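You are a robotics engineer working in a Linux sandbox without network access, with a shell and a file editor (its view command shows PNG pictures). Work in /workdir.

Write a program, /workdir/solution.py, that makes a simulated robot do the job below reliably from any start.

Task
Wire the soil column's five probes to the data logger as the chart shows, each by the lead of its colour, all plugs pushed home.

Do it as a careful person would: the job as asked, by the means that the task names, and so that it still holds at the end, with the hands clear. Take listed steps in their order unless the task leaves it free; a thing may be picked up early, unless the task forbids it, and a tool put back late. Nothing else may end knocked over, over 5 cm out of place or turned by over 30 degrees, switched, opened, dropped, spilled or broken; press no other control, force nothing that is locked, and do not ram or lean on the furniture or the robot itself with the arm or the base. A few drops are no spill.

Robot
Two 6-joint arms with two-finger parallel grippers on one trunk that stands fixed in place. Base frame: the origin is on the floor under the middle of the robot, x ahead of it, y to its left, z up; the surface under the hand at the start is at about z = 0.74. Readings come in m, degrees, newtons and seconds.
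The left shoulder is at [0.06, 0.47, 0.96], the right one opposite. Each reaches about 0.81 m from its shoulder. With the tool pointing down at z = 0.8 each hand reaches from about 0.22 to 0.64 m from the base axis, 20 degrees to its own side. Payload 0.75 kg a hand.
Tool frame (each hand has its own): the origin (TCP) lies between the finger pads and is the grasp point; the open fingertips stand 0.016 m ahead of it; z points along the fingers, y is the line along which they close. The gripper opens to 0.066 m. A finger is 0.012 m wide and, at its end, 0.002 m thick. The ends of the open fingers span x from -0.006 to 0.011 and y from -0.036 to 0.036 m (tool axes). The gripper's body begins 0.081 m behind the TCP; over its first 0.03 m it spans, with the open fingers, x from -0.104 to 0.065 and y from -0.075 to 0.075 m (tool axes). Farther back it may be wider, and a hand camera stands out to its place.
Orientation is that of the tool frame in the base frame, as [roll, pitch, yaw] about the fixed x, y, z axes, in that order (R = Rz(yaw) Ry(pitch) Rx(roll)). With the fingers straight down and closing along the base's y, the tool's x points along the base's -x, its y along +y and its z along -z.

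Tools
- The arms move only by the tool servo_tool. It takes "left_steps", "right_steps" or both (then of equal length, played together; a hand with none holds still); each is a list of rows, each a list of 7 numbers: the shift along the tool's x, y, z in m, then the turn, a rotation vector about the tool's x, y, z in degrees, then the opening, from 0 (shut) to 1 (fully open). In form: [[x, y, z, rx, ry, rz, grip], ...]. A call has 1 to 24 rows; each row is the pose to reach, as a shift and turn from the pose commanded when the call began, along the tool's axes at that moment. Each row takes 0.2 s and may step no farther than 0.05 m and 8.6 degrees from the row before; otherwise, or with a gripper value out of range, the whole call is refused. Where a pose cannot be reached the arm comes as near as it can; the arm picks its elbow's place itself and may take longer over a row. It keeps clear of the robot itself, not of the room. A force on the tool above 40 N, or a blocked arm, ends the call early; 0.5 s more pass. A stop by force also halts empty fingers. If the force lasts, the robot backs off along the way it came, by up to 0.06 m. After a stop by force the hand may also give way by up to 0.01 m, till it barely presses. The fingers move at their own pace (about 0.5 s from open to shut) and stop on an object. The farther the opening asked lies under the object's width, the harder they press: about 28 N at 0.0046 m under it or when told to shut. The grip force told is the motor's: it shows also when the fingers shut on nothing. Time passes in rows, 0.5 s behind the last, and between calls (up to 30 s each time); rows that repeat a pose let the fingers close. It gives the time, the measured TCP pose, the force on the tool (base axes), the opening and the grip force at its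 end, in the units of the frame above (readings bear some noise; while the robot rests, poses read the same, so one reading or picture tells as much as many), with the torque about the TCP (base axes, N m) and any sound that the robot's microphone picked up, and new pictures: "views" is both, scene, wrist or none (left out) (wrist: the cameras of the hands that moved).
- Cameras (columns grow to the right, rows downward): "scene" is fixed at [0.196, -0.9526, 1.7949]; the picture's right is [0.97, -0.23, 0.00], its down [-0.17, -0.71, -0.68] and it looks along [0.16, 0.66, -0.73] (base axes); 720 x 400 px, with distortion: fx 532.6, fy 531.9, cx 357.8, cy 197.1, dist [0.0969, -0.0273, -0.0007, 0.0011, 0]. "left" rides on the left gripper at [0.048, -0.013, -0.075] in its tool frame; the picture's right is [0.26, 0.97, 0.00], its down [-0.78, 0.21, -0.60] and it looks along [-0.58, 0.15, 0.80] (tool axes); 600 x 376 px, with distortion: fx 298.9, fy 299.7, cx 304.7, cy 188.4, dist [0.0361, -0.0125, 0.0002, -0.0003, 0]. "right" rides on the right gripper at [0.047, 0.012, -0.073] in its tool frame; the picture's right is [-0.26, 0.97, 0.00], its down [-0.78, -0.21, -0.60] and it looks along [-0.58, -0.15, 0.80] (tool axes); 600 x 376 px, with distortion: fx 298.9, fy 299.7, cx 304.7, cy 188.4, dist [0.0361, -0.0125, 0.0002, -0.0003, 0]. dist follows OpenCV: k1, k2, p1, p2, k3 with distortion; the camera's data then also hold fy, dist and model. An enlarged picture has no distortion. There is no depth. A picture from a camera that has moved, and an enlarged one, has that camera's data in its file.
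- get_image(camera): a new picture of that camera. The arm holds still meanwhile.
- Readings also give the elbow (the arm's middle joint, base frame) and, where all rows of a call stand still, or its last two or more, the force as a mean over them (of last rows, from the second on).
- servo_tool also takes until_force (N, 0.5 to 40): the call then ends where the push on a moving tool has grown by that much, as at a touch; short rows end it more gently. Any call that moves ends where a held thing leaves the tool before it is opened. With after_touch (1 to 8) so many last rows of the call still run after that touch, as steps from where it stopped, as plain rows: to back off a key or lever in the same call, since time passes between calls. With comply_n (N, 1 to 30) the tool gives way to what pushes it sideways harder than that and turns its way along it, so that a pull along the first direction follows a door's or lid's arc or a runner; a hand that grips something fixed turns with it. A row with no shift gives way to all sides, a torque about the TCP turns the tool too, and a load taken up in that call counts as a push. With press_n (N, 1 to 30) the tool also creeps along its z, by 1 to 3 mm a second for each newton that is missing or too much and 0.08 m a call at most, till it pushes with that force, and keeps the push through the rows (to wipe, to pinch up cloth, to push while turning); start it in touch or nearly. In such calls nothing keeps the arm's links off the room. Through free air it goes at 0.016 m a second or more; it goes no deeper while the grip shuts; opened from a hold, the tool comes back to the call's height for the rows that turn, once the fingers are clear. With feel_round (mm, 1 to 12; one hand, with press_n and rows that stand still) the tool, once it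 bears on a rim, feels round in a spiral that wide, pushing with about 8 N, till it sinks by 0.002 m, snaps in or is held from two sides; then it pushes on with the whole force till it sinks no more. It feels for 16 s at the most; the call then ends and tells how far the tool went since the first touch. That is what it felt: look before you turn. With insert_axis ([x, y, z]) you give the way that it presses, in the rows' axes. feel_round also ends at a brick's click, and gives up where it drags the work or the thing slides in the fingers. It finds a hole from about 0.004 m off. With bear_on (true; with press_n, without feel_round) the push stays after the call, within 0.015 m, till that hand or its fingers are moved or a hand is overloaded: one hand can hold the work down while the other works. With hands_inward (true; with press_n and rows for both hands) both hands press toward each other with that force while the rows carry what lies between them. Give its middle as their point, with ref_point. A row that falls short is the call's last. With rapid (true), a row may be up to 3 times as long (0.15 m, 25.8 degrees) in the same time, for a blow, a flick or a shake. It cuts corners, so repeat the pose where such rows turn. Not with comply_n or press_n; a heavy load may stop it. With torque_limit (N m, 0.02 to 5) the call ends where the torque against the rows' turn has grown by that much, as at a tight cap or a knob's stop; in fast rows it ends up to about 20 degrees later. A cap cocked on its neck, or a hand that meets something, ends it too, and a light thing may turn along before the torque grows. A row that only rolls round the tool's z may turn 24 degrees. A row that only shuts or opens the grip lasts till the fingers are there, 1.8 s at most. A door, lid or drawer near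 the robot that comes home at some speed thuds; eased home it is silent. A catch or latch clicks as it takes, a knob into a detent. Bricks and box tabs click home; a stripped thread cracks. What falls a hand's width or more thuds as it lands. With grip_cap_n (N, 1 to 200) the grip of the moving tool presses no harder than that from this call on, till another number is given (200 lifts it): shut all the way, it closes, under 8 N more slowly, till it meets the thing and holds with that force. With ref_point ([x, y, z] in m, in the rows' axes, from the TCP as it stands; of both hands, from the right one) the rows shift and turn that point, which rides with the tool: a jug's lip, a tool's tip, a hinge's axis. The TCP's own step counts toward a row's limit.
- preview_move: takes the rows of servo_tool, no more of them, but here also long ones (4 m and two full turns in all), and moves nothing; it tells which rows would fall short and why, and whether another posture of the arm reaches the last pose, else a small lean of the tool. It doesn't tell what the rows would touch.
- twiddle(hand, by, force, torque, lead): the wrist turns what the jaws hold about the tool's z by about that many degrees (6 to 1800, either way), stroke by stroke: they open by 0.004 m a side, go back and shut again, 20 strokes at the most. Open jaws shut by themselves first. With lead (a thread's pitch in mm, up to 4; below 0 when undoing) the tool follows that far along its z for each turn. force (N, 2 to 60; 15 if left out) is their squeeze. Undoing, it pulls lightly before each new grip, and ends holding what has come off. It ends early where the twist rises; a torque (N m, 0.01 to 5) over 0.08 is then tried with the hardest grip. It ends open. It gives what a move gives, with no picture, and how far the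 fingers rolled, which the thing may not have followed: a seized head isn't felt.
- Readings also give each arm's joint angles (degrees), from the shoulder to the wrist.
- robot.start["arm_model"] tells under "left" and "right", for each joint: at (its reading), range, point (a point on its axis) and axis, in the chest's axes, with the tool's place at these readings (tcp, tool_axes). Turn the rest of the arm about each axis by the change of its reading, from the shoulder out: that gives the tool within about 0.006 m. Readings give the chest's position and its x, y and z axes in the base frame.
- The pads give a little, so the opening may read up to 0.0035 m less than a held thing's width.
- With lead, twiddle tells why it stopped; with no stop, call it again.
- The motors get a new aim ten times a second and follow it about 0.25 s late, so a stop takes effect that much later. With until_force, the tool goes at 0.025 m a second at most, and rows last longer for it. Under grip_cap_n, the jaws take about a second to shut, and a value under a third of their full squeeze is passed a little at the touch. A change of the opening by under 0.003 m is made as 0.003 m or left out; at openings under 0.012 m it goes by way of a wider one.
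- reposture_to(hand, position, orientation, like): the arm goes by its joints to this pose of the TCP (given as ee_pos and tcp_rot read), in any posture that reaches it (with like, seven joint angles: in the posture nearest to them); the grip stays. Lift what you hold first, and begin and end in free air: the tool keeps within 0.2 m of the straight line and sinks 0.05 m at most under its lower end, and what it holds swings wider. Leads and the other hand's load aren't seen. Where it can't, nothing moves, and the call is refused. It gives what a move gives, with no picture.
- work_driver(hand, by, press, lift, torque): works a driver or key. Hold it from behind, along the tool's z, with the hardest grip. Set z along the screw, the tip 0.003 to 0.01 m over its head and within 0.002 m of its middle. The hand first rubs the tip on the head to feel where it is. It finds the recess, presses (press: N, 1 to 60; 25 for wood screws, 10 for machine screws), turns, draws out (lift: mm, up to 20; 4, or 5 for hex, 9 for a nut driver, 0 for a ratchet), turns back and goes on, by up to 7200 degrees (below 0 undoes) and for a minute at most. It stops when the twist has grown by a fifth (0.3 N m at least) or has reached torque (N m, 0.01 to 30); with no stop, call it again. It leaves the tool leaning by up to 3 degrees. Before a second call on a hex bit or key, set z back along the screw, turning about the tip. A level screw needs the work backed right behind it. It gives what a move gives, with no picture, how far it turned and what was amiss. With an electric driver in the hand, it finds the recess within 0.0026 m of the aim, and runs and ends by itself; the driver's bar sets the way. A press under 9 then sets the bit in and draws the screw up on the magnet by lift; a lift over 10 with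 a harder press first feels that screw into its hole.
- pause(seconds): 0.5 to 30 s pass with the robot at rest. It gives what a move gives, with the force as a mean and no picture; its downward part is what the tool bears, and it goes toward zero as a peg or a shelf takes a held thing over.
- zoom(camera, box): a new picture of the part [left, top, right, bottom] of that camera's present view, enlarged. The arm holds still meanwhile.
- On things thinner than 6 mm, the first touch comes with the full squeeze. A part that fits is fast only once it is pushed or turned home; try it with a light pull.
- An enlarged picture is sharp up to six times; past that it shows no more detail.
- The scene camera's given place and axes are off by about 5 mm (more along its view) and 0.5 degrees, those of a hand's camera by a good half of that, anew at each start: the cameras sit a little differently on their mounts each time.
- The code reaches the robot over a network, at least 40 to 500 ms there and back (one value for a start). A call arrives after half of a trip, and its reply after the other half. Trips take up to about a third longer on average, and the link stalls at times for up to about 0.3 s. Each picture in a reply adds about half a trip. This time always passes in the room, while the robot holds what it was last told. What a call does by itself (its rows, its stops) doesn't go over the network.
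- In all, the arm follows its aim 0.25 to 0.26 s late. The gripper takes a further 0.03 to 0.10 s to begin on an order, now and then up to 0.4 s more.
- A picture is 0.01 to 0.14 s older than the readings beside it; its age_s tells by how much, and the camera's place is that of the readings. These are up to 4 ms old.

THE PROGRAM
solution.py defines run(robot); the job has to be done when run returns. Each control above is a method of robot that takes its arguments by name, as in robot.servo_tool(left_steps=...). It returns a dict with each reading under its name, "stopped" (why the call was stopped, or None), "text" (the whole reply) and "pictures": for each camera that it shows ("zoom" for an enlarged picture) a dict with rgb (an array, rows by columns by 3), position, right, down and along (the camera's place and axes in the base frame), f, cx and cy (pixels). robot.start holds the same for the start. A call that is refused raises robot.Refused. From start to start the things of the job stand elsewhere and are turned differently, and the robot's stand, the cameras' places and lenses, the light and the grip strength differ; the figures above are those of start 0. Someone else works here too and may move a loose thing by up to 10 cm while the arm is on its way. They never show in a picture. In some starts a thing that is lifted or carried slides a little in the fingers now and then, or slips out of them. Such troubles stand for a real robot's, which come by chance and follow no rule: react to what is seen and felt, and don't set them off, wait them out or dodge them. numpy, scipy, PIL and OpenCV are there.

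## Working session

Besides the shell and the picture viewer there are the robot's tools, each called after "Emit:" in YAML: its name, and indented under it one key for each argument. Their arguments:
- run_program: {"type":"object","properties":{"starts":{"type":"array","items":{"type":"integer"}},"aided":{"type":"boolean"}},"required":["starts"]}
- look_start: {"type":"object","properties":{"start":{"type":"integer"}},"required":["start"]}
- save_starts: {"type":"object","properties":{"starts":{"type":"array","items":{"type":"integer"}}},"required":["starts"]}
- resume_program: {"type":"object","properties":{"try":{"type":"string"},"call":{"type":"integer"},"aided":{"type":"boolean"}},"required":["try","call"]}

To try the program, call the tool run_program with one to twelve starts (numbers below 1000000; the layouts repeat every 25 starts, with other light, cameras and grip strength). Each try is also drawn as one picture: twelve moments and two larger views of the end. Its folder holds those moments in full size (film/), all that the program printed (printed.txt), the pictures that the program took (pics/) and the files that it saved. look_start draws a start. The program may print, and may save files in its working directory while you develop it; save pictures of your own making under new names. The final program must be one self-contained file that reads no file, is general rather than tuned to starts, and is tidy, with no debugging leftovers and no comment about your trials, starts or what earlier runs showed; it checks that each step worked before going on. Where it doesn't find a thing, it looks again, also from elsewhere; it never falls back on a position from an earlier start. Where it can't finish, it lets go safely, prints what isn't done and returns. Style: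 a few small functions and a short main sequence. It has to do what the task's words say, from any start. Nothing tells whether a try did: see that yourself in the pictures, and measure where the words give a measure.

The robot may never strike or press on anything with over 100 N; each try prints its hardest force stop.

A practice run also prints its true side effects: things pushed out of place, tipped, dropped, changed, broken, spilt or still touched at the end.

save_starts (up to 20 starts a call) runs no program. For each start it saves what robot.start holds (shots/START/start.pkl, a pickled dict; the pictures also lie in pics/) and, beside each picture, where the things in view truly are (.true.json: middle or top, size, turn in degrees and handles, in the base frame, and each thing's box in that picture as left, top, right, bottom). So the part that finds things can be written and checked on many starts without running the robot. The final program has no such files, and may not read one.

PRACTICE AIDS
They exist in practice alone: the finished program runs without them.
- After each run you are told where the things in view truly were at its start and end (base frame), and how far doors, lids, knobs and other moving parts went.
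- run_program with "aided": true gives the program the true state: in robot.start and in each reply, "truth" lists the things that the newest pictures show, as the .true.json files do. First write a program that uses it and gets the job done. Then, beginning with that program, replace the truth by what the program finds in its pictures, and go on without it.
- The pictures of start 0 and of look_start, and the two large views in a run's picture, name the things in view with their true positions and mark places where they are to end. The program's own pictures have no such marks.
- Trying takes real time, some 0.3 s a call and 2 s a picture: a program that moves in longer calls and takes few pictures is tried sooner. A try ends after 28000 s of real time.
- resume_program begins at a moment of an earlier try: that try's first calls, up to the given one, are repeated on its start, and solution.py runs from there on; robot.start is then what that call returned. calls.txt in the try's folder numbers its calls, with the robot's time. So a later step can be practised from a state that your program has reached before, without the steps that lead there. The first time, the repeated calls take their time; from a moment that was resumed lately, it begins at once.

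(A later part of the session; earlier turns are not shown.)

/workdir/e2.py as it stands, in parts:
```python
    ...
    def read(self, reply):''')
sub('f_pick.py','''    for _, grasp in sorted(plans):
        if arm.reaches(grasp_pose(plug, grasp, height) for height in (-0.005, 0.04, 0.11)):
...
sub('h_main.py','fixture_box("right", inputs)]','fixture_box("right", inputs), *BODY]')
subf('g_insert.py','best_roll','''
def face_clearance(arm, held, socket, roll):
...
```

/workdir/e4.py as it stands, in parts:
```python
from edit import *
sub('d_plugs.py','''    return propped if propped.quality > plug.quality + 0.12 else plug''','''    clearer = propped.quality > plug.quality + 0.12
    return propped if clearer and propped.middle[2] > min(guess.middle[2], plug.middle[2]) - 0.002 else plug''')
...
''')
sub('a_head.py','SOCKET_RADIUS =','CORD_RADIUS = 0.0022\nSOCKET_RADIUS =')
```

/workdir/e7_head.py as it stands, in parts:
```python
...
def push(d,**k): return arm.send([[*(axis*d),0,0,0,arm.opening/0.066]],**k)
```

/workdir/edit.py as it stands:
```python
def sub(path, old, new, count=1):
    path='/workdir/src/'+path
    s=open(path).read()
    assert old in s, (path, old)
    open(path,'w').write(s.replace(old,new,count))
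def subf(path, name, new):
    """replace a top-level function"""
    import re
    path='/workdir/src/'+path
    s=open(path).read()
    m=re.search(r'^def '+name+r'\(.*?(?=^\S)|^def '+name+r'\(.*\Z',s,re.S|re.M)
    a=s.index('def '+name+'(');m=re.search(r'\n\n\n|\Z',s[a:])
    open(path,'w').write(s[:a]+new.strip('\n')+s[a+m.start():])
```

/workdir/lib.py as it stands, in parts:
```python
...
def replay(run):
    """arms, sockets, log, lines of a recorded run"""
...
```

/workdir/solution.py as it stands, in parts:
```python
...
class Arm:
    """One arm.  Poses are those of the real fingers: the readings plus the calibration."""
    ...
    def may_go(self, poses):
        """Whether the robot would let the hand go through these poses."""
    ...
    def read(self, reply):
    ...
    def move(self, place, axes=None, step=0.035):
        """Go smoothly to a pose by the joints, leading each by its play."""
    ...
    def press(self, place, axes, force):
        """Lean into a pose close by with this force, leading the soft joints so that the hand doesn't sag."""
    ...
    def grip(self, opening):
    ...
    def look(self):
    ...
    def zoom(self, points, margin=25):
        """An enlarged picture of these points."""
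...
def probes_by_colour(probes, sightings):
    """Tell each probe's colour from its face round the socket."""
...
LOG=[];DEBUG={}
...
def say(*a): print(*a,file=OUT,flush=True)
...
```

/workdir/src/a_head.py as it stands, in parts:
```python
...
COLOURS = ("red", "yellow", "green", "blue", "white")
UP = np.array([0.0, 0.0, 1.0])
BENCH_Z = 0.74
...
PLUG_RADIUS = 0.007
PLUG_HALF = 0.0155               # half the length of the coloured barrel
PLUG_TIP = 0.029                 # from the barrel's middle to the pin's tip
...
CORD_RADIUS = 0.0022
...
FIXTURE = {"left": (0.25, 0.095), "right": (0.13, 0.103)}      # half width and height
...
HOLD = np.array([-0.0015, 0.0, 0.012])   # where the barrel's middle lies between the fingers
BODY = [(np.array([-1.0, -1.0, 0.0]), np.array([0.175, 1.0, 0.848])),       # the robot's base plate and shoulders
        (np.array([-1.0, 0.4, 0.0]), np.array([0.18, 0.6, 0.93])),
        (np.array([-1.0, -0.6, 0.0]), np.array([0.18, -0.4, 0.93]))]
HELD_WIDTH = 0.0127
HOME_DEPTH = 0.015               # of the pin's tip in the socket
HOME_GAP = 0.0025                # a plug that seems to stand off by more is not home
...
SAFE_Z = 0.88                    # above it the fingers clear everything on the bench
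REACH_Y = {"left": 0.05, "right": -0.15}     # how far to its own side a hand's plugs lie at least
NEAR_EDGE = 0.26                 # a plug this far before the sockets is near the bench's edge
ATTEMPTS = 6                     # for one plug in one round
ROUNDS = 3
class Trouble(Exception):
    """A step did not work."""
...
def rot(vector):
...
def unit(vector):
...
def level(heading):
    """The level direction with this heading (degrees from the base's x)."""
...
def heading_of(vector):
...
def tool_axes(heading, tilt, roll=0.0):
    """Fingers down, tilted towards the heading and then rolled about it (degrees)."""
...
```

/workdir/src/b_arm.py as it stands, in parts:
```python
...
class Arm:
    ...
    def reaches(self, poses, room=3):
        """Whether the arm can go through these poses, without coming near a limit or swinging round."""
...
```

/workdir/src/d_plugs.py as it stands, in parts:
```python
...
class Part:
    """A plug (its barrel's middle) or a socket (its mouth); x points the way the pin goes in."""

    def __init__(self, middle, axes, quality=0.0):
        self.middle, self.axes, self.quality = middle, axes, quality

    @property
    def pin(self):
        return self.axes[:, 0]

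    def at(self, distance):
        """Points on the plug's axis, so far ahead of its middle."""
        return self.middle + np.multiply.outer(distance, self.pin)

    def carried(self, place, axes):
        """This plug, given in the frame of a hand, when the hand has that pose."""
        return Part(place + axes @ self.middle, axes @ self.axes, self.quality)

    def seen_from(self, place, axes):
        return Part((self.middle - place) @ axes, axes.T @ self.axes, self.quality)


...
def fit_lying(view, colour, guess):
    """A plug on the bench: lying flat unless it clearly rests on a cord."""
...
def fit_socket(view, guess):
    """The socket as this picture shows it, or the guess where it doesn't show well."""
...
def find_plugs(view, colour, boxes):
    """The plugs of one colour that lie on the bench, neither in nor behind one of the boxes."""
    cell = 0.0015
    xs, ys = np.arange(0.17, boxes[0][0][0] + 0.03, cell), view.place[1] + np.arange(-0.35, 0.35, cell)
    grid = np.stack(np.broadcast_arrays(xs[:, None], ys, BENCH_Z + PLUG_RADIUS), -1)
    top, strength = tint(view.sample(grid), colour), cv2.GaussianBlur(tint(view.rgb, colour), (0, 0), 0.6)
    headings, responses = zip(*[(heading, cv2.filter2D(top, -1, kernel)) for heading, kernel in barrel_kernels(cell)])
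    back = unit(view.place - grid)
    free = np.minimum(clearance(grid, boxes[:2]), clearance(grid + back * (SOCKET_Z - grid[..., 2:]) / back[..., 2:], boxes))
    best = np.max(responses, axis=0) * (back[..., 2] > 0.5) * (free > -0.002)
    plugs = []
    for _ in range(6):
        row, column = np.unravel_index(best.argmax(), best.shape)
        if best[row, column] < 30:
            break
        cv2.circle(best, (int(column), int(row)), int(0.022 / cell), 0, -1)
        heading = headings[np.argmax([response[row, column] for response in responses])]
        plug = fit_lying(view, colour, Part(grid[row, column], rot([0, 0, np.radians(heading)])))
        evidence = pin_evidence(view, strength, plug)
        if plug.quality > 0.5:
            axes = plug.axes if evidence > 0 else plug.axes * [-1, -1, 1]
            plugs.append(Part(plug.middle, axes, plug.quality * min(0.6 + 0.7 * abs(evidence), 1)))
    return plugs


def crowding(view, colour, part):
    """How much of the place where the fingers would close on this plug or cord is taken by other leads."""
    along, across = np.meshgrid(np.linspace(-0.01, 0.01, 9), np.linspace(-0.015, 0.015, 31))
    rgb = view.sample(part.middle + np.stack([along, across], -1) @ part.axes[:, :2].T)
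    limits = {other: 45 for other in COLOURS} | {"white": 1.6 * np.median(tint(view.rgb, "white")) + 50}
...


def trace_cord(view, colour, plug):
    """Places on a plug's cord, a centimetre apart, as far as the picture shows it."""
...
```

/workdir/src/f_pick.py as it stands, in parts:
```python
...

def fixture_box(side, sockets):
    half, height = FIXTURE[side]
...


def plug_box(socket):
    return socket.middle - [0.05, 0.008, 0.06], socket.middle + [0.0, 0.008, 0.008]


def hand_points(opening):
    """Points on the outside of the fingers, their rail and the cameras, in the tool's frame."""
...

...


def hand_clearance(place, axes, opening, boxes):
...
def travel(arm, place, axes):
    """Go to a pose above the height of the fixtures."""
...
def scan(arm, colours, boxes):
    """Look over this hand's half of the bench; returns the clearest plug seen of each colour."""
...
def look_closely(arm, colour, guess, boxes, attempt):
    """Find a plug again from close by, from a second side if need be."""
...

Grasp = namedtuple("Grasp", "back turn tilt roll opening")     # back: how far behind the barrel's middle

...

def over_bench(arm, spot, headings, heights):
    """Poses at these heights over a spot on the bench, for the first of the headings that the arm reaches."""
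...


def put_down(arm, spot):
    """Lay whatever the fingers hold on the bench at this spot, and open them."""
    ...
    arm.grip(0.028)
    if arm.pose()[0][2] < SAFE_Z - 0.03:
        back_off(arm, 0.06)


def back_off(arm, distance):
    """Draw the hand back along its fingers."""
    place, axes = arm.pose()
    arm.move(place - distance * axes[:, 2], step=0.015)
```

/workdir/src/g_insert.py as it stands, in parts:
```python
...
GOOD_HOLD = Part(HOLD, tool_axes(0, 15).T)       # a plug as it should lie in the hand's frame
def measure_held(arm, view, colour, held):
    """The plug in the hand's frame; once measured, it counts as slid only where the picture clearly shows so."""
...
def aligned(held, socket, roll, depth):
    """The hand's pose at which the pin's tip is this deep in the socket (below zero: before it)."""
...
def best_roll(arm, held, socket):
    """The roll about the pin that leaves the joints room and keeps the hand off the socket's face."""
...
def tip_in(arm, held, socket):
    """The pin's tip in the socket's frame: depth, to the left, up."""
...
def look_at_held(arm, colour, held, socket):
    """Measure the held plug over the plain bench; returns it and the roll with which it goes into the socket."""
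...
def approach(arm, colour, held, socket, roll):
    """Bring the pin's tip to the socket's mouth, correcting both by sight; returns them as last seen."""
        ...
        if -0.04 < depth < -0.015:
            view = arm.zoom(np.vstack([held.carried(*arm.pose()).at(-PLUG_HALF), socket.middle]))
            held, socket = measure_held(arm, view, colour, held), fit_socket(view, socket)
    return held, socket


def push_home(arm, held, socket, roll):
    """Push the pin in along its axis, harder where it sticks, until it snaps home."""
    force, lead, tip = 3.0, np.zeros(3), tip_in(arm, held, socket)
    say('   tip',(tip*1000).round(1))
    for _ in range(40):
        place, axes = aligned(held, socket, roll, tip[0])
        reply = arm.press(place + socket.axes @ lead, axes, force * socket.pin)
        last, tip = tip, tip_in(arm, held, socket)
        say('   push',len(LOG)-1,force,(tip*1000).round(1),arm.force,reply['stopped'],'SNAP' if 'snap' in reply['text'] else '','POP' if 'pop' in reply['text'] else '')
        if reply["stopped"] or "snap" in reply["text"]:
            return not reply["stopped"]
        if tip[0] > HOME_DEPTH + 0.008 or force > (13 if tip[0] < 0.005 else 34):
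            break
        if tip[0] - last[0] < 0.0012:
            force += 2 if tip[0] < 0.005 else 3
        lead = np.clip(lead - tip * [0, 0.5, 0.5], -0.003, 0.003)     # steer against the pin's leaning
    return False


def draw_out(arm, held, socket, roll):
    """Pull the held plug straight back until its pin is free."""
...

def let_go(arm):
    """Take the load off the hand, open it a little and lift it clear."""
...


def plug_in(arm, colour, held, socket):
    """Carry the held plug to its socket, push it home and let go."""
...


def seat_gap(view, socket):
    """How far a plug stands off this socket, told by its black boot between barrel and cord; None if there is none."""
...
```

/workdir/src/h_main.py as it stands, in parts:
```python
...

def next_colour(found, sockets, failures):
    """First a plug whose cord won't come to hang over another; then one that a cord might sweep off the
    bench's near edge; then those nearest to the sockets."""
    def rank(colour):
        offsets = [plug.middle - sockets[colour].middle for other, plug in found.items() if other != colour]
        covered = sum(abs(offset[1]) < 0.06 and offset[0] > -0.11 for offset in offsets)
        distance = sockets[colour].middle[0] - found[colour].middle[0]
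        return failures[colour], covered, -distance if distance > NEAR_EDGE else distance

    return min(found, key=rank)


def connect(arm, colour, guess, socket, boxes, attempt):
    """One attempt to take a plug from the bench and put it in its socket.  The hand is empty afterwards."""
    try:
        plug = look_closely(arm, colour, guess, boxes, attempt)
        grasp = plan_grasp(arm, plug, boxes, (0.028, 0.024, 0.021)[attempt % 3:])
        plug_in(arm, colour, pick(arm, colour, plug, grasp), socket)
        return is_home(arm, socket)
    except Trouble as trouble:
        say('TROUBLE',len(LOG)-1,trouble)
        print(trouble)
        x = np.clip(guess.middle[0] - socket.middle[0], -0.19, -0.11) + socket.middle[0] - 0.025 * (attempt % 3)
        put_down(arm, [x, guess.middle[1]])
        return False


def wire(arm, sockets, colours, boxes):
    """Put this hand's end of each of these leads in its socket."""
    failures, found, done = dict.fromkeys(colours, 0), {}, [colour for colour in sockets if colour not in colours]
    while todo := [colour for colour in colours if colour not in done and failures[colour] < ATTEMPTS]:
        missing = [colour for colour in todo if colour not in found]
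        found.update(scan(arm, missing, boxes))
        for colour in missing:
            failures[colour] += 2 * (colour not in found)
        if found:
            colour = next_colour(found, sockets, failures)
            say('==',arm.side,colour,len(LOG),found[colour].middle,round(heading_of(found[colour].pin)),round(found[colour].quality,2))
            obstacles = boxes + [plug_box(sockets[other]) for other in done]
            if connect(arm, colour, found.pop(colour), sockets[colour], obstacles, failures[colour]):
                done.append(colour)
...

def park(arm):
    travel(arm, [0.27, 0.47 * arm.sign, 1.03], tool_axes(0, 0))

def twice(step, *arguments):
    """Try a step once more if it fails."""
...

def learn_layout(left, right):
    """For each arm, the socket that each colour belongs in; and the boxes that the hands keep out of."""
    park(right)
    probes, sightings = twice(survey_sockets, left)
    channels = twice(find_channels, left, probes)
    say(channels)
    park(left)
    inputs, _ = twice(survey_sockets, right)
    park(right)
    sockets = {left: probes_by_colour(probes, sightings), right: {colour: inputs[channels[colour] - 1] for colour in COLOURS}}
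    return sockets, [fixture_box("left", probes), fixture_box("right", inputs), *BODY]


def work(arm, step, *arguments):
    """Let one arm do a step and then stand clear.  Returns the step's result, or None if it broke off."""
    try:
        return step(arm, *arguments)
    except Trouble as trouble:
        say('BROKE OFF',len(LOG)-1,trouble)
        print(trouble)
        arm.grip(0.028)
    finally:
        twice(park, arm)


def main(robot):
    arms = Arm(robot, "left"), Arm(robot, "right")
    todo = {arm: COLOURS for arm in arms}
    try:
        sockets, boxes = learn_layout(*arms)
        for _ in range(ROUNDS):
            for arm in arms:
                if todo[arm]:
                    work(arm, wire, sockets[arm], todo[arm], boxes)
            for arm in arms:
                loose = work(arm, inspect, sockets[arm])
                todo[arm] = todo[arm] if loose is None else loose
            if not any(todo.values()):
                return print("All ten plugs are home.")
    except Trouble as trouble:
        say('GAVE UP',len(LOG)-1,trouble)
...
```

```bash
cd /workdir && grep -E "==|TROUBLE|  grip|plan" runs/023_start6/out.txt | cut -c1-150 | head -60; echo; cat runs/02[03]_start*/out.txt runs/019_start*/out.txt | grep "  grip" | awk '{print $2}' | sort | uniq -c
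```

```text
== left green 129 [0.3081 0.3347 0.7449] 93 1.0
  plan (0, 0, 15, 0, 0.028)
  grip 0.0123 [-0.0011  0.002   0.0129] [ 3.6 -1.1 14.7]
== left red 205 [0.5075 0.319  0.7454] 72 0.94
  plan (0, 0, 15, 0, 0.028)
  grip 0.0123 [-0.0027  0.0022  0.0136] [-4.6  1.1  4.4]
== left blue 259 [0.4806 0.3755 0.7455] 47 0.92
  plan (0, 0, 15, 0, 0.028)
  grip 0.0125 [0.0001 0.0033 0.0138] [-7.6 -0.3  9.5]
== left white 318 [0.4487 0.3565 0.7467] 76 0.86
  plan (0, 0, 15, 0, 0.028)
  grip 0.0123 [-0.001   0.0022  0.0128] [-9.4  3.8  6.3]
== left yellow 375 [0.3861 0.2837 0.7463] 96 1.0
  plan (0, 0, 15, 0, 0.028)
  grip 0.0123 [-0.0012  0.0013  0.0132] [0.3 1.  8. ]
== right white 442 [ 0.4886 -0.3194  0.7454] -77 1.0
  plan (0, 0, 15, 0, 0.028)
  grip 0.0125 [-0.0018  0.0023  0.0117] [2.1 1.6 4.3]
== right yellow 504 [ 0.4838 -0.3508  0.7452] -79 0.92
TROUBLE 512 the yellow plug was not found
== right blue 521 [ 0.4303 -0.2833  0.7462] -99 1.0
  plan (0, 0, 15, 0, 0.028)
  grip 0.0125 [-0.0011  0.0033  0.0104] [-5.8 -1.  11. ]
== right red 576 [ 0.39  -0.281  0.746] -95 1.0
  plan (0, 0, 15, 0, 0.028)
  grip 0.0125 [-0.0017 -0.0009  0.0113] [-1.6 -1.4  2.3]
== right green 639 [ 0.3295 -0.3828  0.7454] -88 0.88
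  plan (0, 0, 15, 0, 0.028)
  grip 0.0123 [-0.0014  0.0025  0.0108] [-1.1 -0.5  6.8]
== right yellow 695 [ 0.5629 -0.2039  0.7464] 37 0.91
  plan (0.04, 0, 15, 0, 0.024)
  grip 0.0002 [-0.0372  0.0036  0.0243] [ 4.1 -1.9  9.7]
TROUBLE 715 the right arm was stopped
== right yellow 754 [ 0.5645 -0.2037  0.7451] 39 0.95
  plan (0.04, 0, 15, 0, 0.021)
TROUBLE 778 the right arm was stopped
== right yellow 786 [ 0.5628 -0.2048  0.7464] 37 0.87
  plan (0.04, 0, 10, 0, 0.028)
  grip 0.0 [-0.0405  0.0091  0.0197] [-2.  -6.1  8.6]
TROUBLE 804 the right arm was stopped
== right yellow 812 [ 0.565  -0.2109  0.7463] 45 0.89
  plan (0.04, 0, 15, -20, 0.024)
  grip 0.0 [-0.0389  0.0013  0.0247] [ 0.9 -1.8  2.6]
TROUBLE 834 the yellow plug has to be gripped anew
== right yellow 841 [ 0.5651 -0.2116  0.7463] 45 0.85
  plan (0.04, 0, 10, -10, 0.021)
  grip 0.0 [-0.0398  0.0019  0.0199] [ 4.6  0.3 -0.6]
TROUBLE 862 the yellow plug has to be gripped anew
== right yellow 1018 [ 0.5656 -0.2124  0.7461] 45 0.85
TROUBLE 1029 the yellow plug was not found
== right green 1039 [ 0.5984 -0.2361  0.7473] 1 0.95
  plan (0.02, 0, 15, 0, 0.021)
  grip 0.0048 [-0.0178 -0.0039  0.0193] [6.3 3.4 8.6]
TROUBLE 1062 the right arm was stopped
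== right yellow 1156 [ 0.5662 -0.2113  0.745 ] 43 1.0
TROUBLE 1166 the yellow plug was not found
== right green 1172 [ 0.5989 -0.2366  0.747 ] 1 0.94
  plan (0, 0, 15, 15, 0.028)
TROUBLE 1189 the green plug has moved
== right yellow 1227 [ 0.5643 -0.2127  0.7463] 43 0.88

     93 0.0
      1 0.0002
      1 0.004
      1 0.0048
      2 0.0063
      1 0.0105
      2 0.012
     11 0.0123
     14 0.0124
     50 0.0125
    143 0.0126
     19 0.0127
      5 0.0128
      1 0.0129
      1 0.0134
      1 0.0139
      1 0.0148
      1 0.0152
      1 0.0164
      1 0.0166
      1 0.0167
      1 0.0168
      1 0.0172
      1 0.0191
      1 0.0196
      1 0.0199
      1 0.0205
      1 0.0218
      1 0.0226
      1 0.0235
      1 0.0242
      1 0.0246
      1 0.0254
```

```bash
cd /workdir && cat pushstat.py | head -40; python pushstat.py 'runs/020_*' | tail -32 | cut -c1-220
```

```text
import sys,glob,re,numpy as np,collections
R=collections.defaultdict(list)
for f in sorted(sum([glob.glob(a+'/out.txt') for a in sys.argv[1:]],[])):
    cur=None
    for l in open(f):
        w=l.split()
        if l.startswith('=='): name=f.split('/')[1][4:]+' '+w[1][0]+' '+w[2]
        if w and w[0]=='held': held=l.strip()
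        if w and w[0]=='tip': cur=dict(name=name,v=int(w[-1]) if 'variant' in l else 0,p=[],held=held);R[cur['v']].append(cur)
        if w and w[0]=='push':
            a=re.findall(r'\[(.*?)\]',l);cur['p'].append((float(w[2]),np.array(a[0].split(),float),np.array(a[1].split(),float),'SNAP' in l,'None' not in l,int(w[1])))
for v in sorted(R):
    ok=[c for c in R[v] if c['p'][-1][3] and not c['p'][-1][4]]
    print('variant',v,len(ok),'/',len(R[v]),'force',np.percentile([c['p'][-1][0] for c in ok],[10,50,90]),'calls',np.mean([len(c['p']) for c in ok]).round(1))
    for c in R[v]:
        if not any(c is o for o in ok):
            p=c['p'][-1];print('    ',c['name'],p[5],'f',p[0],p[1],'prev',c['p'][-2][1] if len(c['p'])>1 else '','snap' if p[3] else '','stopped' if p[4] else '',c['held'][5:])
variant 0 75 / 88 force [15.4 21.  29. ] calls 12.4
     start11 l green 296 f 36.0 [12.7 -0.6 -1. ] prev [12.6 -0.5 -1. ]   276 [-3.8  0.6 11.4] tilt 9.4 yaw 0.1 0.73
     start11 l green 339 f 30.0 [10.5 -0.7 -0.8] prev [11.  -0.9 -1. ]  stopped 322 [-3.7  0.7 11.7] tilt 3.3 yaw -0.7 0.75
     start15 l blue 285 f 36.0 [11.9  0.1 -0.8] prev [11.6  0.2 -0.8]   265 [-2.2  0.9 15.7] tilt 11.6 yaw 0.2 0.77 KEPT 0.62
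     start15 l blue 327 f 35.0 [12.2  0.3 -1.4] prev [12.   0.3 -1.3]   308 [-1.3  0.6 15.6] tilt 9.4 yaw 0.8 0.75 KEPT 0.62
     start15 l blue 371 f 36.0 [12.1  0.4 -1.1] prev [12.3 -0.1 -1.2]  stopped 352 [-1.1  0.5 14.8] tilt 6.2 yaw 0.3 0.78 KEPT 0.66
     start20 l blue 217 f 36.0 [12.8  0.4 -0.4] prev [12.1  0.4 -0.3]   199 [-3.6 -0.1 12.2] tilt 12.4 yaw 0.1 0.8 KEPT 0.56
     start20 l red 397 f 33.0 [26.3  0.5  2.3] prev [21.3  0.7  2.6]   375 [-4.6  0.1 14.6] tilt 10.6 yaw 0.4 0.5 KEPT 0.41
     start20 l red 441 f 35.0 [11.8  0.   1.6] prev [ 8.1  0.2 -0.8]   424 [ 7.9  0.1 15.6] tilt 21.3 yaw 2.5 0.55
     start20 l green 527 f 36.0 [13.4  0.1  0.9] prev [12.3  0.1  0.5]   505 [-4.3  0.3 13.6] tilt 7.8 yaw -1.6 0.72
     start3 r yellow 691 f 36.0 [10.   0.8 -0.2] prev [ 9.9  1.  -0. ]   671 [-1.3  0.7 10.2] tilt 15.6 yaw 0.0 0.69 KEPT 0.58
     start4 l blue 178 f 36.0 [12.4  0.3 -0.3] prev [12.3  0.4 -0.2]   158 [-2.8  0.9 12.4] tilt 13.1 yaw -0.2 0.78 KEPT 0.52
     start4 l blue 223 f 36.0 [13.  -0.  -1.4] prev [13.  -0.1 -1.2]  stopped 204 [-3.   1.2 12.5] tilt 9.7 yaw -0.6 0.84 KEPT 0.52
     start7 r blue 668 f 15.0 [ 4.8 -0.7 -0.7] prev [ 4.2 -0.8 -1. ]   657 [-2.1  0.1 10.7] tilt 21.2 yaw 3.0 0.69
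```

```bash
cd /workdir && grep -E "   (push|tip)" runs/020_start15/out.txt | cut -c1-100 | sed -n 1,75p
```

```text
   tip [-1.5 -0.1  0.8]
   push 209 3.0 [ 1.2 -0.5  2. ] [-1.9 -0.7  1.6] None  
   push 210 3.0 [2.1 1.5 1.1] [-6.4  0.3  1.2] None  
   push 211 5.0 [5.1 0.3 0.7] [-8.5  3.1  0.5] None  
   push 212 5.0 [7.5 0.3 0.6] [-13.1   2.6   4.3] None  
   push 213 5.0 [9.7 0.3 0.5] [-13.    2.4   3.2] None  
   push 214 5.0 [10.6  0.3 -0.8] [-15.1   2.2   4.8] None  
   push 215 8.0 [11.1  0.3 -1. ] [-17.1   4.6   1.8] None  
   push 216 11.0 [12.  0. -1.] [-19.8   3.2   3.7] None  
   push 217 14.0 [12.6  0.3 -1.1] [-23.4   4.2   4. ] None  
   push 218 17.0 [12.8  0.2 -1.2] [-26.    4.1   1.7] None  
   push 219 20.0 [15.5  0.2 -0.7] [-16.9   2.2  -3.7] None SNAP 
   tip [-0.8 -0.9 -1. ]
   push 269 3.0 [ 1.3  0.1 -0.2] [-3.9  2.1  1.1] None  
   push 270 3.0 [ 3.7 -0.4  1. ] [-8.1  4.2  1.4] None  
   push 271 3.0 [ 5.4  0.8 -0.1] [-8.3  2.9  1.8] None  
   push 272 3.0 [ 6.7  0.9 -0.1] [-9.9  4.8  2.6] None  
   push 273 3.0 [ 7.1  0.8 -0.2] [-11.5   6.1   3.9] None  
   push 274 6.0 [ 7.8  0.5 -0.3] [-13.8   6.2   3.2] None  
   push 275 9.0 [ 9.6  0.7 -0.3] [-12.3   5.9   1.1] None  
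   push 276 9.0 [10.6  0.6 -0.5] [-17.2   8.    1.9] None  
   push 277 12.0 [10.6  0.6 -0.6] [-19.6   7.9   1.3] None  
   push 278 15.0 [10.7  0.5 -0.7] [-19.7   7.9   1.8] None  
   push 279 18.0 [10.9  0.6 -0.8] [-21.6   6.8   3.2] None  
   push 280 21.0 [11.1  0.4 -0.7] [-26.1  10.3   0.6] None  
   push 281 24.0 [11.2  0.4 -0.9] [-24.8   9.9   1.3] None  
   push 282 27.0 [11.2  0.4 -0.8] [-31.   10.4  -2. ] None  
   push 283 30.0 [11.2  0.3 -1. ] [-27.7   8.3   0.5] None  
   push 284 33.0 [11.6  0.2 -0.8] [-25.2   7.4   0.6] None  
   push 285 36.0 [11.9  0.1 -0.8] [-32.6  10.3  -1.5] None  
   tip [-2.4  1.5 -1.2]
   push 312 3.0 [-1.5  1.3 -0.7] [-5.6  4.   1.9] None  
   push 313 5.0 [1.7 0.1 1.8] [-6.8  4.6  0.7] None  
   push 314 5.0 [ 4.8  0.7 -0.4] [-8.8  5.2  0.2] None  
   push 315 5.0 [ 6.7  0.8 -0.7] [-11.1   5.6   1.6] None  
   push 316 5.0 [ 7.2  0.7 -1. ] [-12.5   7.4   3.3] None  
   push 317 8.0 [ 9.5  0.6 -0.8] [-7.8  3.9  1.2] None  
   push 318 8.0 [10.1  0.6 -0.7] [-15.4   7.3   1.9] None  
   push 319 11.0 [10.3  0.6 -0.8] [-19.5   9.8   2.5] None  
   push 320 14.0 [10.3  0.5 -0.9] [-21.1  10.1   1.5] None  
   push 321 17.0 [10.8  0.7 -1. ] [-21.3   8.2   0.5] None  
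   push 322 20.0 [11.1  0.5 -1.2] [-16.4   5.5   1.3] None  
   push 323 23.0 [11.5  0.2 -1.3] [-25.2   9.5   1.6] None  
   push 324 26.0 [11.7  0.2 -1.3] [-28.8  11.2   0.8] None  
   push 325 29.0 [11.7  0.1 -1.4] [-24.    8.1   0.9] None  
   push 326 32.0 [12.   0.3 -1.3] [-28.2   8.9  -0.4] None  
   push 327 35.0 [12.2  0.3 -1.4] [-26.9   7.7   0.2] None  
   tip [-1.2 -0.5 -0.6]
   push 356 3.0 [2.1 0.  0.8] [-8.2  4.9  0.6] None  
   push 357 3.0 [4.1 0.  0.6] [-8.2  4.6  0.3] None  
   push 358 3.0 [5.6 0.4 0.3] [-9.7  5.7  1.7] None  
   push 359 3.0 [6.2 0.4 0.4] [-12.6   5.8   2.5] None  
   push 360 6.0 [7.2 0.5 0.4] [-9.1  5.   3.3] None  
   push 361 9.0 [ 9.4  0.6 -0.1] [-12.6   6.8   1.1] None  
   push 362 9.0 [ 9.8  0.5 -0.2] [-18.5   8.2   2.2] None  
   push 363 12.0 [10.   0.2 -0.2] [-21.9   9.    3.8] None  
   push 364 15.0 [10.   0.1 -0.2] [-23.3   9.7   3.1] None  
   push 365 18.0 [10.1  0.  -0.3] [-22.7   9.2   3.8] None  
   push 366 21.0 [10.3  0.1 -0.3] [-26.5  10.7   3.1] None  
   push 367 24.0 [11.  -0.1 -0.3] [-28.5  10.3   2.9] None  
   push 368 27.0 [11.5 -0.2 -0.6] [-33.3  13.4   2. ] None  
   push 369 30.0 [11.8 -0.1 -0.7] [-34.6  14.4   1.3] None  
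   push 370 33.0 [12.3 -0.1 -1.2] [-37.3  13.    0. ] None  
   push 371 36.0 [12.1  0.4 -1.1] [-3.8  1.7  2.8] stopped in row 1 (left hand): the force on the to
   tip [-1.6  1.6 -0.7]
   push 437 3.0 [0.7 1.5 0.6] [-7.   1.2  1.4] None  
   push 438 3.0 [3.  0.9 1.1] [-7.4  1.3  0.8] None  
   push 439 3.0 [4.9 0.1 1. ] [-10.1   1.9   3.1] None  
   push 440 3.0 [5.7 0.1 0.7] [-12.2   1.8   3.7] None  
   push 441 6.0 [ 7.7 -0.1  0.7] [-9.7  0.6  4.1] None  
   push 442 6.0 [ 9.2 -0.   0.7] [-15.    1.5   6.8] None  
   push 443 6.0 [10.2 -0.  -0.3] [-15.8   1.9   5. ] None  
   push 444 9.0 [10.9 -0.2 -0.6] [-19.4   2.1   5.3] None  
   push 445 12.0 [11.8  0.  -0.8] [-22.8   0.8   5.2] None  
   push 446 15.0 [12.   0.  -0.9] [-19.2   0.6   4.2] None  
```

```bash
cd /workdir && cat runs/02[03]_start*/out.txt | grep "   seat" | awk '{print $NF}' | sort | uniq -c | tr '\n' ' '; echo; grep -A1 "   seat" runs/02[03]_start*/out.txt | grep -A1 "seat [0-9]* \[\]" | cut -c1-110 | head -30
```

```text
      3 0.58       1 0.62       1 0.63       1 0.66       1 0.74       4 0.75       4 0.76       3 0.82       5 0.98      60 0.99     352 1.0 
runs/020_start15/out.txt:   seat 1107 [] 0.58
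runs/020_start15/out.txt-   1108 l to [0.5073 0.3491 0.8578] err [-0.9  0.   0.1] [-0.6 -0.1 -0.2] F [ 6.9 -2.
--
runs/020_start15/out.txt:   seat 1310 [] 0.62
runs/020_start15/out.txt-   1311 l to [0.5073 0.3491 0.8578] err [ 0.8 -0.6  0.4] [-0.4 -0.1 -0.1] F [ 7.1 -2.
--
runs/020_start15/out.txt:   seat 1521 [] 0.66
runs/020_start15/out.txt-   1522 l to [0.5073 0.3491 0.8578] err [1.5 1.8 2. ] [-0.7 -0.2 -0.1] F [ 7.4 -2.6 -
--
runs/020_start20/out.txt:   seat 1213 [] 0.58
runs/020_start20/out.txt-   1214 l to [0.4948 0.2107 0.8585] err [ 1.  -1.  -7.9] [ 0.2  0.7 -0.3] F [ 8.1 -5.
--
runs/020_start20/out.txt:   seat 1453 [] 0.63
runs/020_start20/out.txt-   1454 l to [0.4948 0.2107 0.8585] err [ 0.1 -0.9 -7.2] [ 0.   0.6 -0.1] F [ 8.6 -5.
--
runs/020_start20/out.txt:   seat 1677 [] 0.58
runs/020_start20/out.txt-   1678 l to [0.4948 0.2107 0.8585] err [ 2.  -1.2 -7.9] [ 0.2  0.8 -0.3] F [ 8.3 -6.
--
runs/020_start24/out.txt:   seat 1060 [] 0.76
runs/020_start24/out.txt-   1061 r to [ 0.4971 -0.1067  0.8549] err [ 0.9 -0.2 -9.2] [-0.6  0.2  0.1] F [ 9.4 
--
runs/020_start24/out.txt:   seat 1285 [] 0.76
runs/020_start24/out.txt-   1286 r to [ 0.4971 -0.1067  0.8549] err [ -2.4  -1.2 -10.1] [-1.   0.8 -0. ] F [ 9
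--
runs/020_start24/out.txt:   seat 1529 [] 0.75
runs/020_start24/out.txt-   1530 r to [ 0.4971 -0.1067  0.8549] err [ -1.7   0.1 -11.4] [-1.1  0.9  0.3] F [ 8
--
runs/020_start4/out.txt:   seat 967 [] 0.75
runs/020_start4/out.txt-   968 r to [ 0.5083 -0.1455  0.8599] err [ 1.5  2.8 -2.4] [ 0.  -0.4  0.1] F [-6.3 -5
--
```

```bash
cd /workdir && cat > t40.py <<'E'
from lib import *
arms,socks,L,lines=replay('runs/023_start6')
for side,arm in arms.items():
    print(side,np.degrees(arm.limits).round().tolist(),socks[side]['green'].middle)
    for x in (0.22,0.3,0.4,0.5):
        for y in (0.0,0.1,0.25,0.4,0.55):
            s=''.join('#' if arm.reaches([(np.array([x,y*arm.sign,BENCH_Z+h]),tool_axes(hd*arm.sign,15)) for h in (0.12,0.02)]) else '.' for hd in range(-180,180,15))
            print(x,y,s,end='   ')
        print()
E
python t40.py
```

```text
left [[-175.0, 175.0], [-104.0, 70.0], [2.0, 178.0], [-175.0, 175.0], [-105.0, 126.0], [-175.0, 175.0]] [0.5931 0.234  0.7991]
0.22 0.0 ###################.####   0.22 0.1 ###################..###   0.22 0.25 #######...#########...##   0.22 0.4 ########......#######...   0.22 0.55 ...########......#######   
0.3 0.0 ###################..###   0.3 0.1 ####################.###   0.3 0.25 ####################...#   0.3 0.4 ##########...#########..   0.3 0.55 ...#########...#########   
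0.4 0.0 ...############.........   0.4 0.1 ####################..##   0.4 0.25 #####################..#   0.4 0.4 .#####################..   0.4 0.55 ..######################   
0.5 0.0 ........................   0.5 0.1 ...#############........   0.5 0.25 ######################.#   0.5 0.4 .######################.   0.5 0.55 ..######################   
right [[-175.0, 175.0], [-104.0, 70.0], [2.0, 178.0], [-175.0, 175.0], [-105.0, 126.0], [-175.0, 175.0]] [ 0.5892 -0.2295  0.7896]
0.22 0.0 ###################.####   0.22 0.1 ###################..###   0.22 0.25 ########..#########...##   0.22 0.4 ########......#######...   0.22 0.55 ...########......#######   
0.3 0.0 ###################..###   0.3 0.1 ####################.###   0.3 0.25 ####################...#   0.3 0.4 ##########...#########..   0.3 0.55 ...#########...#########   
0.4 0.0 ...############.........   0.4 0.1 ####################..##   0.4 0.25 #####################..#   0.4 0.4 .#####################..   0.4 0.55 ..######################   
0.5 0.0 ........................   0.5 0.1 ...#############........   0.5 0.25 ######################.#   0.5 0.4 .######################.   0.5 0.55 ..######################   
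```

```bash
cd /workdir && cp -r src src_bak_e4 && cat > e5.py <<'E'
from edit import *
sub('a_head.py','''DROOP =''','''ENTERED = 0.008                  # a pin this deep stays in its socket
DROOP =''')
sub('a_head.py','''ATTEMPTS =''','''CROWDED = 0.05                   # share of the place for the fingers that other leads may take
ATTEMPTS =''')
sub('d_plugs.py','''        self.middle, self.axes, self.quality = middle, axes, quality
''','''        self.middle, self.axes, self.quality = middle, axes, quality
        self.crowding = 0.0          # of a plug on the bench: how closely other leads lie round it
        self.gap = None              # of a socket: how far its plug stands off; None while it is empty
''')
sub('d_plugs.py','''"""A plug (its barrel's middle) or a socket (its mouth); x points the way the pin goes in."""''',
 '''"""A plug (its barrel's middle), a socket (its mouth) or a place on a cord; x points the way the pin goes in."""''')
sub('d_plugs.py','''min(0.6 + 0.7 * abs(evidence), 1)))
''','''min(0.6 + 0.7 * abs(evidence), 1)))
            plugs[-1].crowding = crowding(view, colour, plug)
''')
sub('d_plugs.py','def crowding(view, colour, part):','def crowding(view, colour, part, scale=1.0):')
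sub('d_plugs.py','part.middle + np.stack([along, across], -1) @','part.middle + scale * np.stack([along, across], -1) @')
subf('f_pick.py','fixture_box','''
def obstacles(sockets):
    """Boxes that the hands keep out of: the two fixtures, the robot's body and the plugs in the sockets."""
    fixtures, plugs = [], []
    for arm, row in sockets.items():
        half, height = FIXTURE[arm.side]
        x, y, _ = np.mean([socket.middle for socket in row.values()], axis=0)
        fixtures.append((np.array([x, y - half, 0.0]), np.array([x + 0.2, y + half, BENCH_Z + height])))
        plugs += [(socket.middle - [0.05, 0.008, 0.06], socket.middle + [0.0, 0.008, 0.008])
                  for socket in row.values() if socket.gap is not None]
    return fixtures + BODY + plugs
''')
s=open('src/f_pick.py').read()
a=s.index('def plug_box');b=s.index('def hand_points');s=s[:a]+s[b:]
a=s.index('Grasp = namedtuple');b=s.index('def over_bench')
s=s[:a]+'''Grasp = namedtuple("Grasp", "turn tilt roll opening")
BARREL_GRASPS = list(map(Grasp._make, product((0, 180), (15, 10, 22, 0), (0, 5, -5, 10, -10, 15, -15, 20, -20, 25, -25),
                                              (0.028, 0.024, 0.021))))
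CORD_GRASPS = list(map(Grasp._make, product((0, 180), (10, 0), [0], [0.021])))


def grasp_pose(part, grasp, height):
    """The hand's pose for this grasp, so far above the place where the fingertips meet the bench."""
    heading = heading_of(part.pin) + grasp.turn
    axes = tool_axes(heading, grasp.tilt + np.degrees(part.pin[2]) * np.cos(np.radians(grasp.turn)), grasp.roll)
    return part.middle - axes @ HOLD - height * tool_axes(heading, 0, grasp.roll)[:, 2], axes


def plan_grasp(arm, part, grasps, boxes, margin):
    """The most upright of these grasps that the arm reaches with this margin to the boxes, or None."""
    plans = []
    for grasp in grasps:
        free = min(hand_clearance(*grasp_pose(part, grasp, height), grasp.opening, boxes) for height in (0, 0.025))
        cost = abs(grasp.roll) + abs(grasp.tilt - 15) * 0.7 - 1000 * grasp.opening + 4000 * max(0.008 - free, 0)
        if free > margin:
            plans.append((cost + grasp.turn / 3, grasp))
    for _, grasp in sorted(plans):
        poses = [grasp_pose(part, grasp, height) for height in (0.11, 0.04, -0.004)]
        if arm.reaches(poses) and arm.may_go(poses):
            return grasp
    return None


def pull(arm, place, axes):
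    """Move with a lead in the fingers, and let it go where it catches."""
    try:
        arm.move(place, axes)
    except Trouble:
        arm.grip(0.028)
        raise


def pick(arm, colour, plug, grasp):
    """Take a plug from the bench and lift it; returns it in the hand's frame."""
    say('  plan',tuple(grasp),round(plug.crowding,2))
    arm.opening = grasp.opening
    arm.move(*grasp_pose(plug, grasp, 0.11))
    arm.move(*grasp_pose(plug, grasp, 0.035))
    plug = fit_lying(arm.look(), colour, plug)
    say('  hover',len(LOG)-1,plug.middle,plug.pin[2].round(2),round(heading_of(plug.pin),1),round(plug.quality,2))
    if plug.quality < 0.5:
        raise Trouble(f"the {colour} plug has moved")
    slant = abs(np.sin(np.radians(grasp.roll))) / 2       # a rolled hand meets the bench with one finger first
    for height in (0.02, 0.009, 0.003, 0.0005):
        arm.move(*grasp_pose(plug, grasp, height + slant * arm.opening))
    if abs(grasp.roll) > 5:
        arm.grip(0.018)
        arm.move(*grasp_pose(plug, grasp, slant * 0.015))
    arm.grip(0)
    held = plug.seen_from(*arm.pose())
    say('  grip',arm.width,held.middle,arm.force)
    if abs(arm.width - HELD_WIDTH) > 0.002:
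        arm.grip(grasp.opening)
        raise Trouble(f"the fingers did not close on the {colour} plug alone")
    place, axes = grasp_pose(plug, grasp, 0.085)
    pull(arm, place - 0.015 * plug.pin, axes)
    if grasp.turn:
        raise Trouble(f"the {colour} plug has to be gripped the other way round")
    return Part(np.array([held.middle[0], 0, HOLD[2]]), rot(np.cross(held.pin, unit(held.pin * [1, 0, 1]))) @ held.axes)


def free_spots(arm, colour, plug, socket):
    """Places on the open bench, some way from this plug; those with few leads and towards its cord come first."""
    spots = []
    for turn in range(-135, 136, 45):
        x, y, z = plug.middle - 0.07 * level(heading_of(plug.pin) + turn)
        spot = np.array([socket.middle[0] - np.clip(socket.middle[0] - x, 0.11, 0.24), y, z])
        if np.linalg.norm(spot - plug.middle) > 0.05 and y * arm.sign > REACH_Y[arm.side] + 0.05:
            spots.append((crowding(arm.view, colour, Part(spot, plug.axes), 2.0) + abs(turn) / 1500, spot))
    return [spot for _, spot in sorted(spots, key=lambda pair: pair[0])]


def plan_drag(arm, colour, plug, socket, boxes):
    """The hand's poses for taking a plug's cord and for drawing the plug to a free spot, or None."""
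    spots = free_spots(arm, colour, plug, socket)
    for cord in trace_cord(arm.view, colour, plug):
        part = Part(cord.middle + (PLUG_RADIUS - CORD_RADIUS) * UP, cord.axes)
        grasp = crowding(arm.view, colour, cord) < CROWDED / 2 and plan_grasp(arm, part, CORD_GRASPS, boxes, 0.006)
        for spot in spots if grasp else ():
            goal = Part(spot + unit(spot - plug.middle) * np.linalg.norm(part.middle - plug.middle), part.axes)
            taking = [grasp_pose(part, grasp, height) for height in (0.11, 0.03, 0.009, 0.002, -0.003)]
            drawing = [grasp_pose(part, grasp, 0.02), grasp_pose(goal, grasp, 0.02), grasp_pose(goal, grasp, 0.005)]
            if hand_clearance(*drawing[-1], 0.028, boxes) > 0.01 and arm.reaches(drawing) and arm.may_go(drawing):
                say('  drag',tuple(grasp),'plug',plug.middle,'cord',part.middle,'spot',spot,round(plug.crowding,2))
                return taking, drawing
    return None


def drag(arm, taking, drawing):
    """Draw a plug over the bench by its cord."""
    arm.opening = CORD_GRASPS[0].opening
    for pose in taking:
        arm.move(*pose)
    arm.grip(0)
    say('  cordgrip',arm.width,arm.force)
    for pose in drawing if arm.width > 0.001 else ():
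        pull(arm, *pose)
    let_go(arm)


'''+s[b:]
s=s.replace('''    if arm.pose()[0][2] < SAFE_Z - 0.03:
        back_off(arm, 0.06)
''','''    if arm.pose()[0][2] < SAFE_Z - 0.03:
        back_off(arm, 0.06)


def let_go(arm):
    """Take the load off the hand, open it a little and lift it clear."""
    arm.move(*arm.pose())
    arm.grip(0.024)
    back_off(arm, 0.045)
''')
open('src/f_pick.py','w').write(s)

s=open('src/g_insert.py').read()
a=s.index('def let_go');b=s.index('def plug_in');s=s[:a]+s[b:]
open('src/g_insert.py','w').write(s)
subf('g_insert.py','push_home','''
def push_home(arm, held, socket, roll):
    """Push the pin in along its axis, harder where it sticks.  Returns whether it snapped home."""
    force, lead, tip = 3.0, np.zeros(3), tip_in(arm, held, socket)
    say('   tip',(tip*1000).round(1))
    for _ in range(40):
        place, axes = aligned(held, socket, roll, tip[0])
        reply = arm.press(place + socket.axes @ lead, axes, force * socket.pin)
        last, tip = tip, tip_in(arm, held, socket)
        say('   push',len(LOG)-1,force,(tip*1000).round(1),arm.force,reply['stopped'],'SNAP' if 'snap' in reply['text'] else '','POP' if 'pop' in reply['text'] else '')
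        if reply["stopped"] or "snap" in reply["text"]:
            return not reply["stopped"]
        if tip[0] > HOME_DEPTH + 0.004 or force > (13 if tip[0] < 0.007 else 29):
            break
        if tip[0] - last[0] < 0.0012:
            force += 2 if tip[0] < 0.005 else 3
        lead = np.clip(lead - tip * [0, 0.5, 0.5], -0.003, 0.003)     # steer against the pin's leaning
    return False
''')
subf('g_insert.py','plug_in','''
def measure_at(arm, colour, held, socket):
    """The held plug and a picture that shows it with the socket."""
    view = arm.zoom(np.vstack([held.carried(*arm.pose()).at(-PLUG_HALF), socket.middle]))
    return measure_held(arm, view, colour, held), view


def plug_in(arm, colour, held, socket):
    """Carry the held plug to its socket, push it in and let go."""
    for _ in range(3):
        held, roll = look_at_held(arm, colour, held, socket)
        say('  roll',roll)
        held, mouth = approach(arm, colour, held, socket, roll)
        if push_home(arm, held, mouth, roll):
            return let_go(arm)
        arm.move(*arm.pose())
        depth, *aside = tip_in(arm, measure_at(arm, colour, held, mouth)[0], mouth)
        say('  entered',round(depth*1000,1),(np.array(aside)*1000).round(1))
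        if depth > ENTERED and np.hypot(*aside) < 0.003:
            return let_go(arm)
        draw_out(arm, held, mouth, roll)
    raise Trouble(f"the {colour} plug would not go in")
''')
sub('g_insert.py','''            view = arm.zoom(np.vstack([held.carried(*arm.pose()).at(-PLUG_HALF), socket.middle]))
            held, socket = measure_held(arm, view, colour, held), fit_socket(view, socket)
''','''            held, view = measure_at(arm, colour, held, socket)
            socket = fit_socket(view, socket)
''')
subf('g_insert.py','is_home','''
def is_home(socket):
    return socket.gap is not None and socket.gap < HOME_GAP


def seat(arm, socket):
    """Look how far a plug stands off this socket; while it does, take hold of it anew and push."""
    roll = best_roll(arm, GOOD_HOLD, socket)
    place, axes = aligned(GOOD_HOLD, socket, roll, HOME_DEPTH - 0.005)
    for pushes_left in (3, 2, 1, 0):
        arm.opening = 0.028
        arm.move(place - 0.055 * axes[:, 2], axes)
        socket.gap = seat_gap(arm.zoom(socket.at(np.array([-0.05, 0.0]))), socket)
        if socket.gap is None or is_home(socket) or not pushes_left:
            return
        depth = HOME_DEPTH - socket.gap
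        for height in (0.025, 0.008, 0):
            arm.move(aligned(GOOD_HOLD, socket, roll, depth)[0] - height * axes[:, 2], axes)
        arm.grip(0)
        say('  regrip',arm.width,round(socket.gap*1000,1))
        if abs(arm.width - HELD_WIDTH) < 0.002:
            plug = Part(socket.at(depth - PLUG_TIP) - DROOP * UP, socket.axes)
            push_home(arm, plug.seen_from(*arm.pose()), socket, roll)
        let_go(arm)
''')
s=open('src/h_main.py').read()
a=s.index('def next_colour');b=s.index('def park')
s=s[:a]+'''def next_colour(found, sockets, failures):
    """A plug whose cord won't come to hang over another, and that no lead crowds; of those first one
    that a cord might sweep off the bench's near edge, else the nearest to its socket."""
    def cost(colour):
        offsets = [plug.middle - sockets[colour].middle for other, plug in found.items() if other != colour]
        covered = sum(abs(offset[1]) < 0.06 and offset[0] > -0.11 for offset in offsets)
        distance = sockets[colour].middle[0] - found[colour].middle[0]
        return (3 * covered + 2 * (found[colour].crowding > CROWDED) + 1.5 * failures[colour]
                + (-distance if distance > NEAR_EDGE else distance))

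    return min(found, key=cost)


def connect(arm, colour, guess, socket, boxes, attempt):
    """One attempt to take a plug from the bench and put it in its socket, or to draw it to where it can be taken."""
    try:
        plug = look_closely(arm, colour, guess, boxes, attempt)
        grasps = [grasp for grasp in BARREL_GRASPS if grasp.opening <= (0.028, 0.024, 0.021)[attempt % 3]]
        grasp = plan_grasp(arm, plug, grasps, boxes, 0.001)
        hindered = not grasp or attempt == 3 or attempt < 3 and plug.crowding > CROWDED
        if hindered and (poses := plan_drag(arm, colour, plug, socket, boxes)):
            return drag(arm, *poses)
        if not grasp:
            raise Trouble(f"the hand cannot get at the {colour} plug")
        plug_in(arm, colour, pick(arm, colour, plug, grasp), socket)
        seat(arm, socket)
    except Trouble as trouble:
        say('TROUBLE',len(LOG)-1,trouble)
        print(trouble)
        x = np.clip(guess.middle[0] - socket.middle[0], -0.19, -0.11) + socket.middle[0] - 0.025 * (attempt % 3)
        put_down(arm, [x, guess.middle[1]])


def wire(arm, sockets):
    """Put this hand's end of each lead in its socket."""
    row, attempts = sockets[arm], dict.fromkeys(COLOURS, 0)
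    while todo := [colour for colour in COLOURS if row[colour].gap is None and attempts[colour] < ATTEMPTS]:
        found = scan(arm, todo, obstacles(sockets))
        if not found:
            raise Trouble(f"the {arm.side} hand finds no more plugs")
        colour = next_colour(found, row, attempts)
        say('==',arm.side,colour,len(LOG),found[colour].middle,round(heading_of(found[colour].pin)),round(found[colour].quality,2),{c:round(float(p.crowding),2) for c,p in found.items()})
        connect(arm, colour, found[colour], row[colour], obstacles(sockets), attempts[colour])
        attempts[colour] += 1


def inspect(arm, sockets):
    """Go along this hand's row and see that each plug is still home."""
    row = sorted(sockets[arm].values(), key=lambda socket: socket.middle[1])
    travel(arm, row[0].middle + [-0.12, 0, 0.1], tool_axes(0, 15, best_roll(arm, GOOD_HOLD, row[0])))
    for socket in row:
        seat(arm, socket)


'''+s[b:]
a=s.index('def learn_layout')
s=s[:a]+'''def learn_layout(left, right):
    """For each arm, the socket that each colour belongs in."""
    park(right)
    probes, sightings = twice(survey_sockets, left)
    channels = twice(find_channels, left, probes)
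    say(channels)
    park(left)
    inputs, _ = twice(survey_sockets, right)
    park(right)
    return {left: probes_by_colour(probes, sightings), right: {colour: inputs[channels[colour] - 1] for colour in COLOURS}}


def work(step, arm, sockets):
    """Let one arm do a step, as far as it gets, and then stand clear."""
    try:
        step(arm, sockets)
    except Trouble as trouble:
        say('BROKE OFF',len(LOG)-1,trouble)
        print(trouble)
        arm.grip(0.028)
    twice(park, arm)


def not_done(sockets):
    return [f"{colour} at the {'probes' if arm.side == 'left' else 'logger'}"
            for arm, row in sockets.items() for colour, socket in row.items() if not is_home(socket)]


def main(robot):
    arms, sockets = (Arm(robot, "left"), Arm(robot, "right")), None
    try:
        sockets = learn_layout(*arms)
        for _ in range(ROUNDS):
            for step, arm in product((wire, inspect), arms):
                work(step, arm, sockets)
            if not not_done(sockets):
                return print("All ten plugs are home.")
    except Trouble as trouble:
        say('GAVE UP',len(LOG)-1,trouble)
        print(trouble)
    print("Not plugged in:", ", ".join(not_done(sockets)) if sockets else "all leads")


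'''
open('src/h_main.py','w').write(s)
E
python e5.py && cat > exp_a.py <<'E'

# experiment: force drags and re-grip pushes
_push=push_home;_connect=connect
def push_home(arm, held, socket, roll):
    force, lead, tip = 3.0, np.zeros(3), tip_in(arm, held, socket)
    if tip[0]>0.005: return _push(arm,held,socket,roll)
    for _ in range(40):
        place, axes = aligned(held, socket, roll, tip[0])
        reply = arm.press(place + socket.axes @ lead, axes, force * socket.pin)
        last, tip = tip, tip_in(arm, held, socket)
        say('   first',len(LOG)-1,force,(tip*1000).round(1),arm.force,reply['stopped'],'SNAP' if 'snap' in reply['text'] else '')
        if reply["stopped"] or "snap" in reply["text"]:
            return not reply["stopped"]
        if force>10: break
        if tip[0] - last[0] < 0.0012:
            force += 2 if tip[0] < 0.005 else 3
        lead = np.clip(lead - tip * [0, 0.5, 0.5], -0.003, 0.003)
    return False
N=[0]
def connect(arm, colour, guess, socket, boxes, attempt):
    N[0]+=attempt==0
    _connect(arm,colour,guess,socket,boxes,3 if attempt==0 and N[0]%3==0 else attempt)
E
cat src/*.py exp_a.py > solution.py && python -c "
import ast;ast.parse(open('solution.py').read())" && python -m pyflakes solution.py 2>/dev/null | head
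```

```text
(no output)
```

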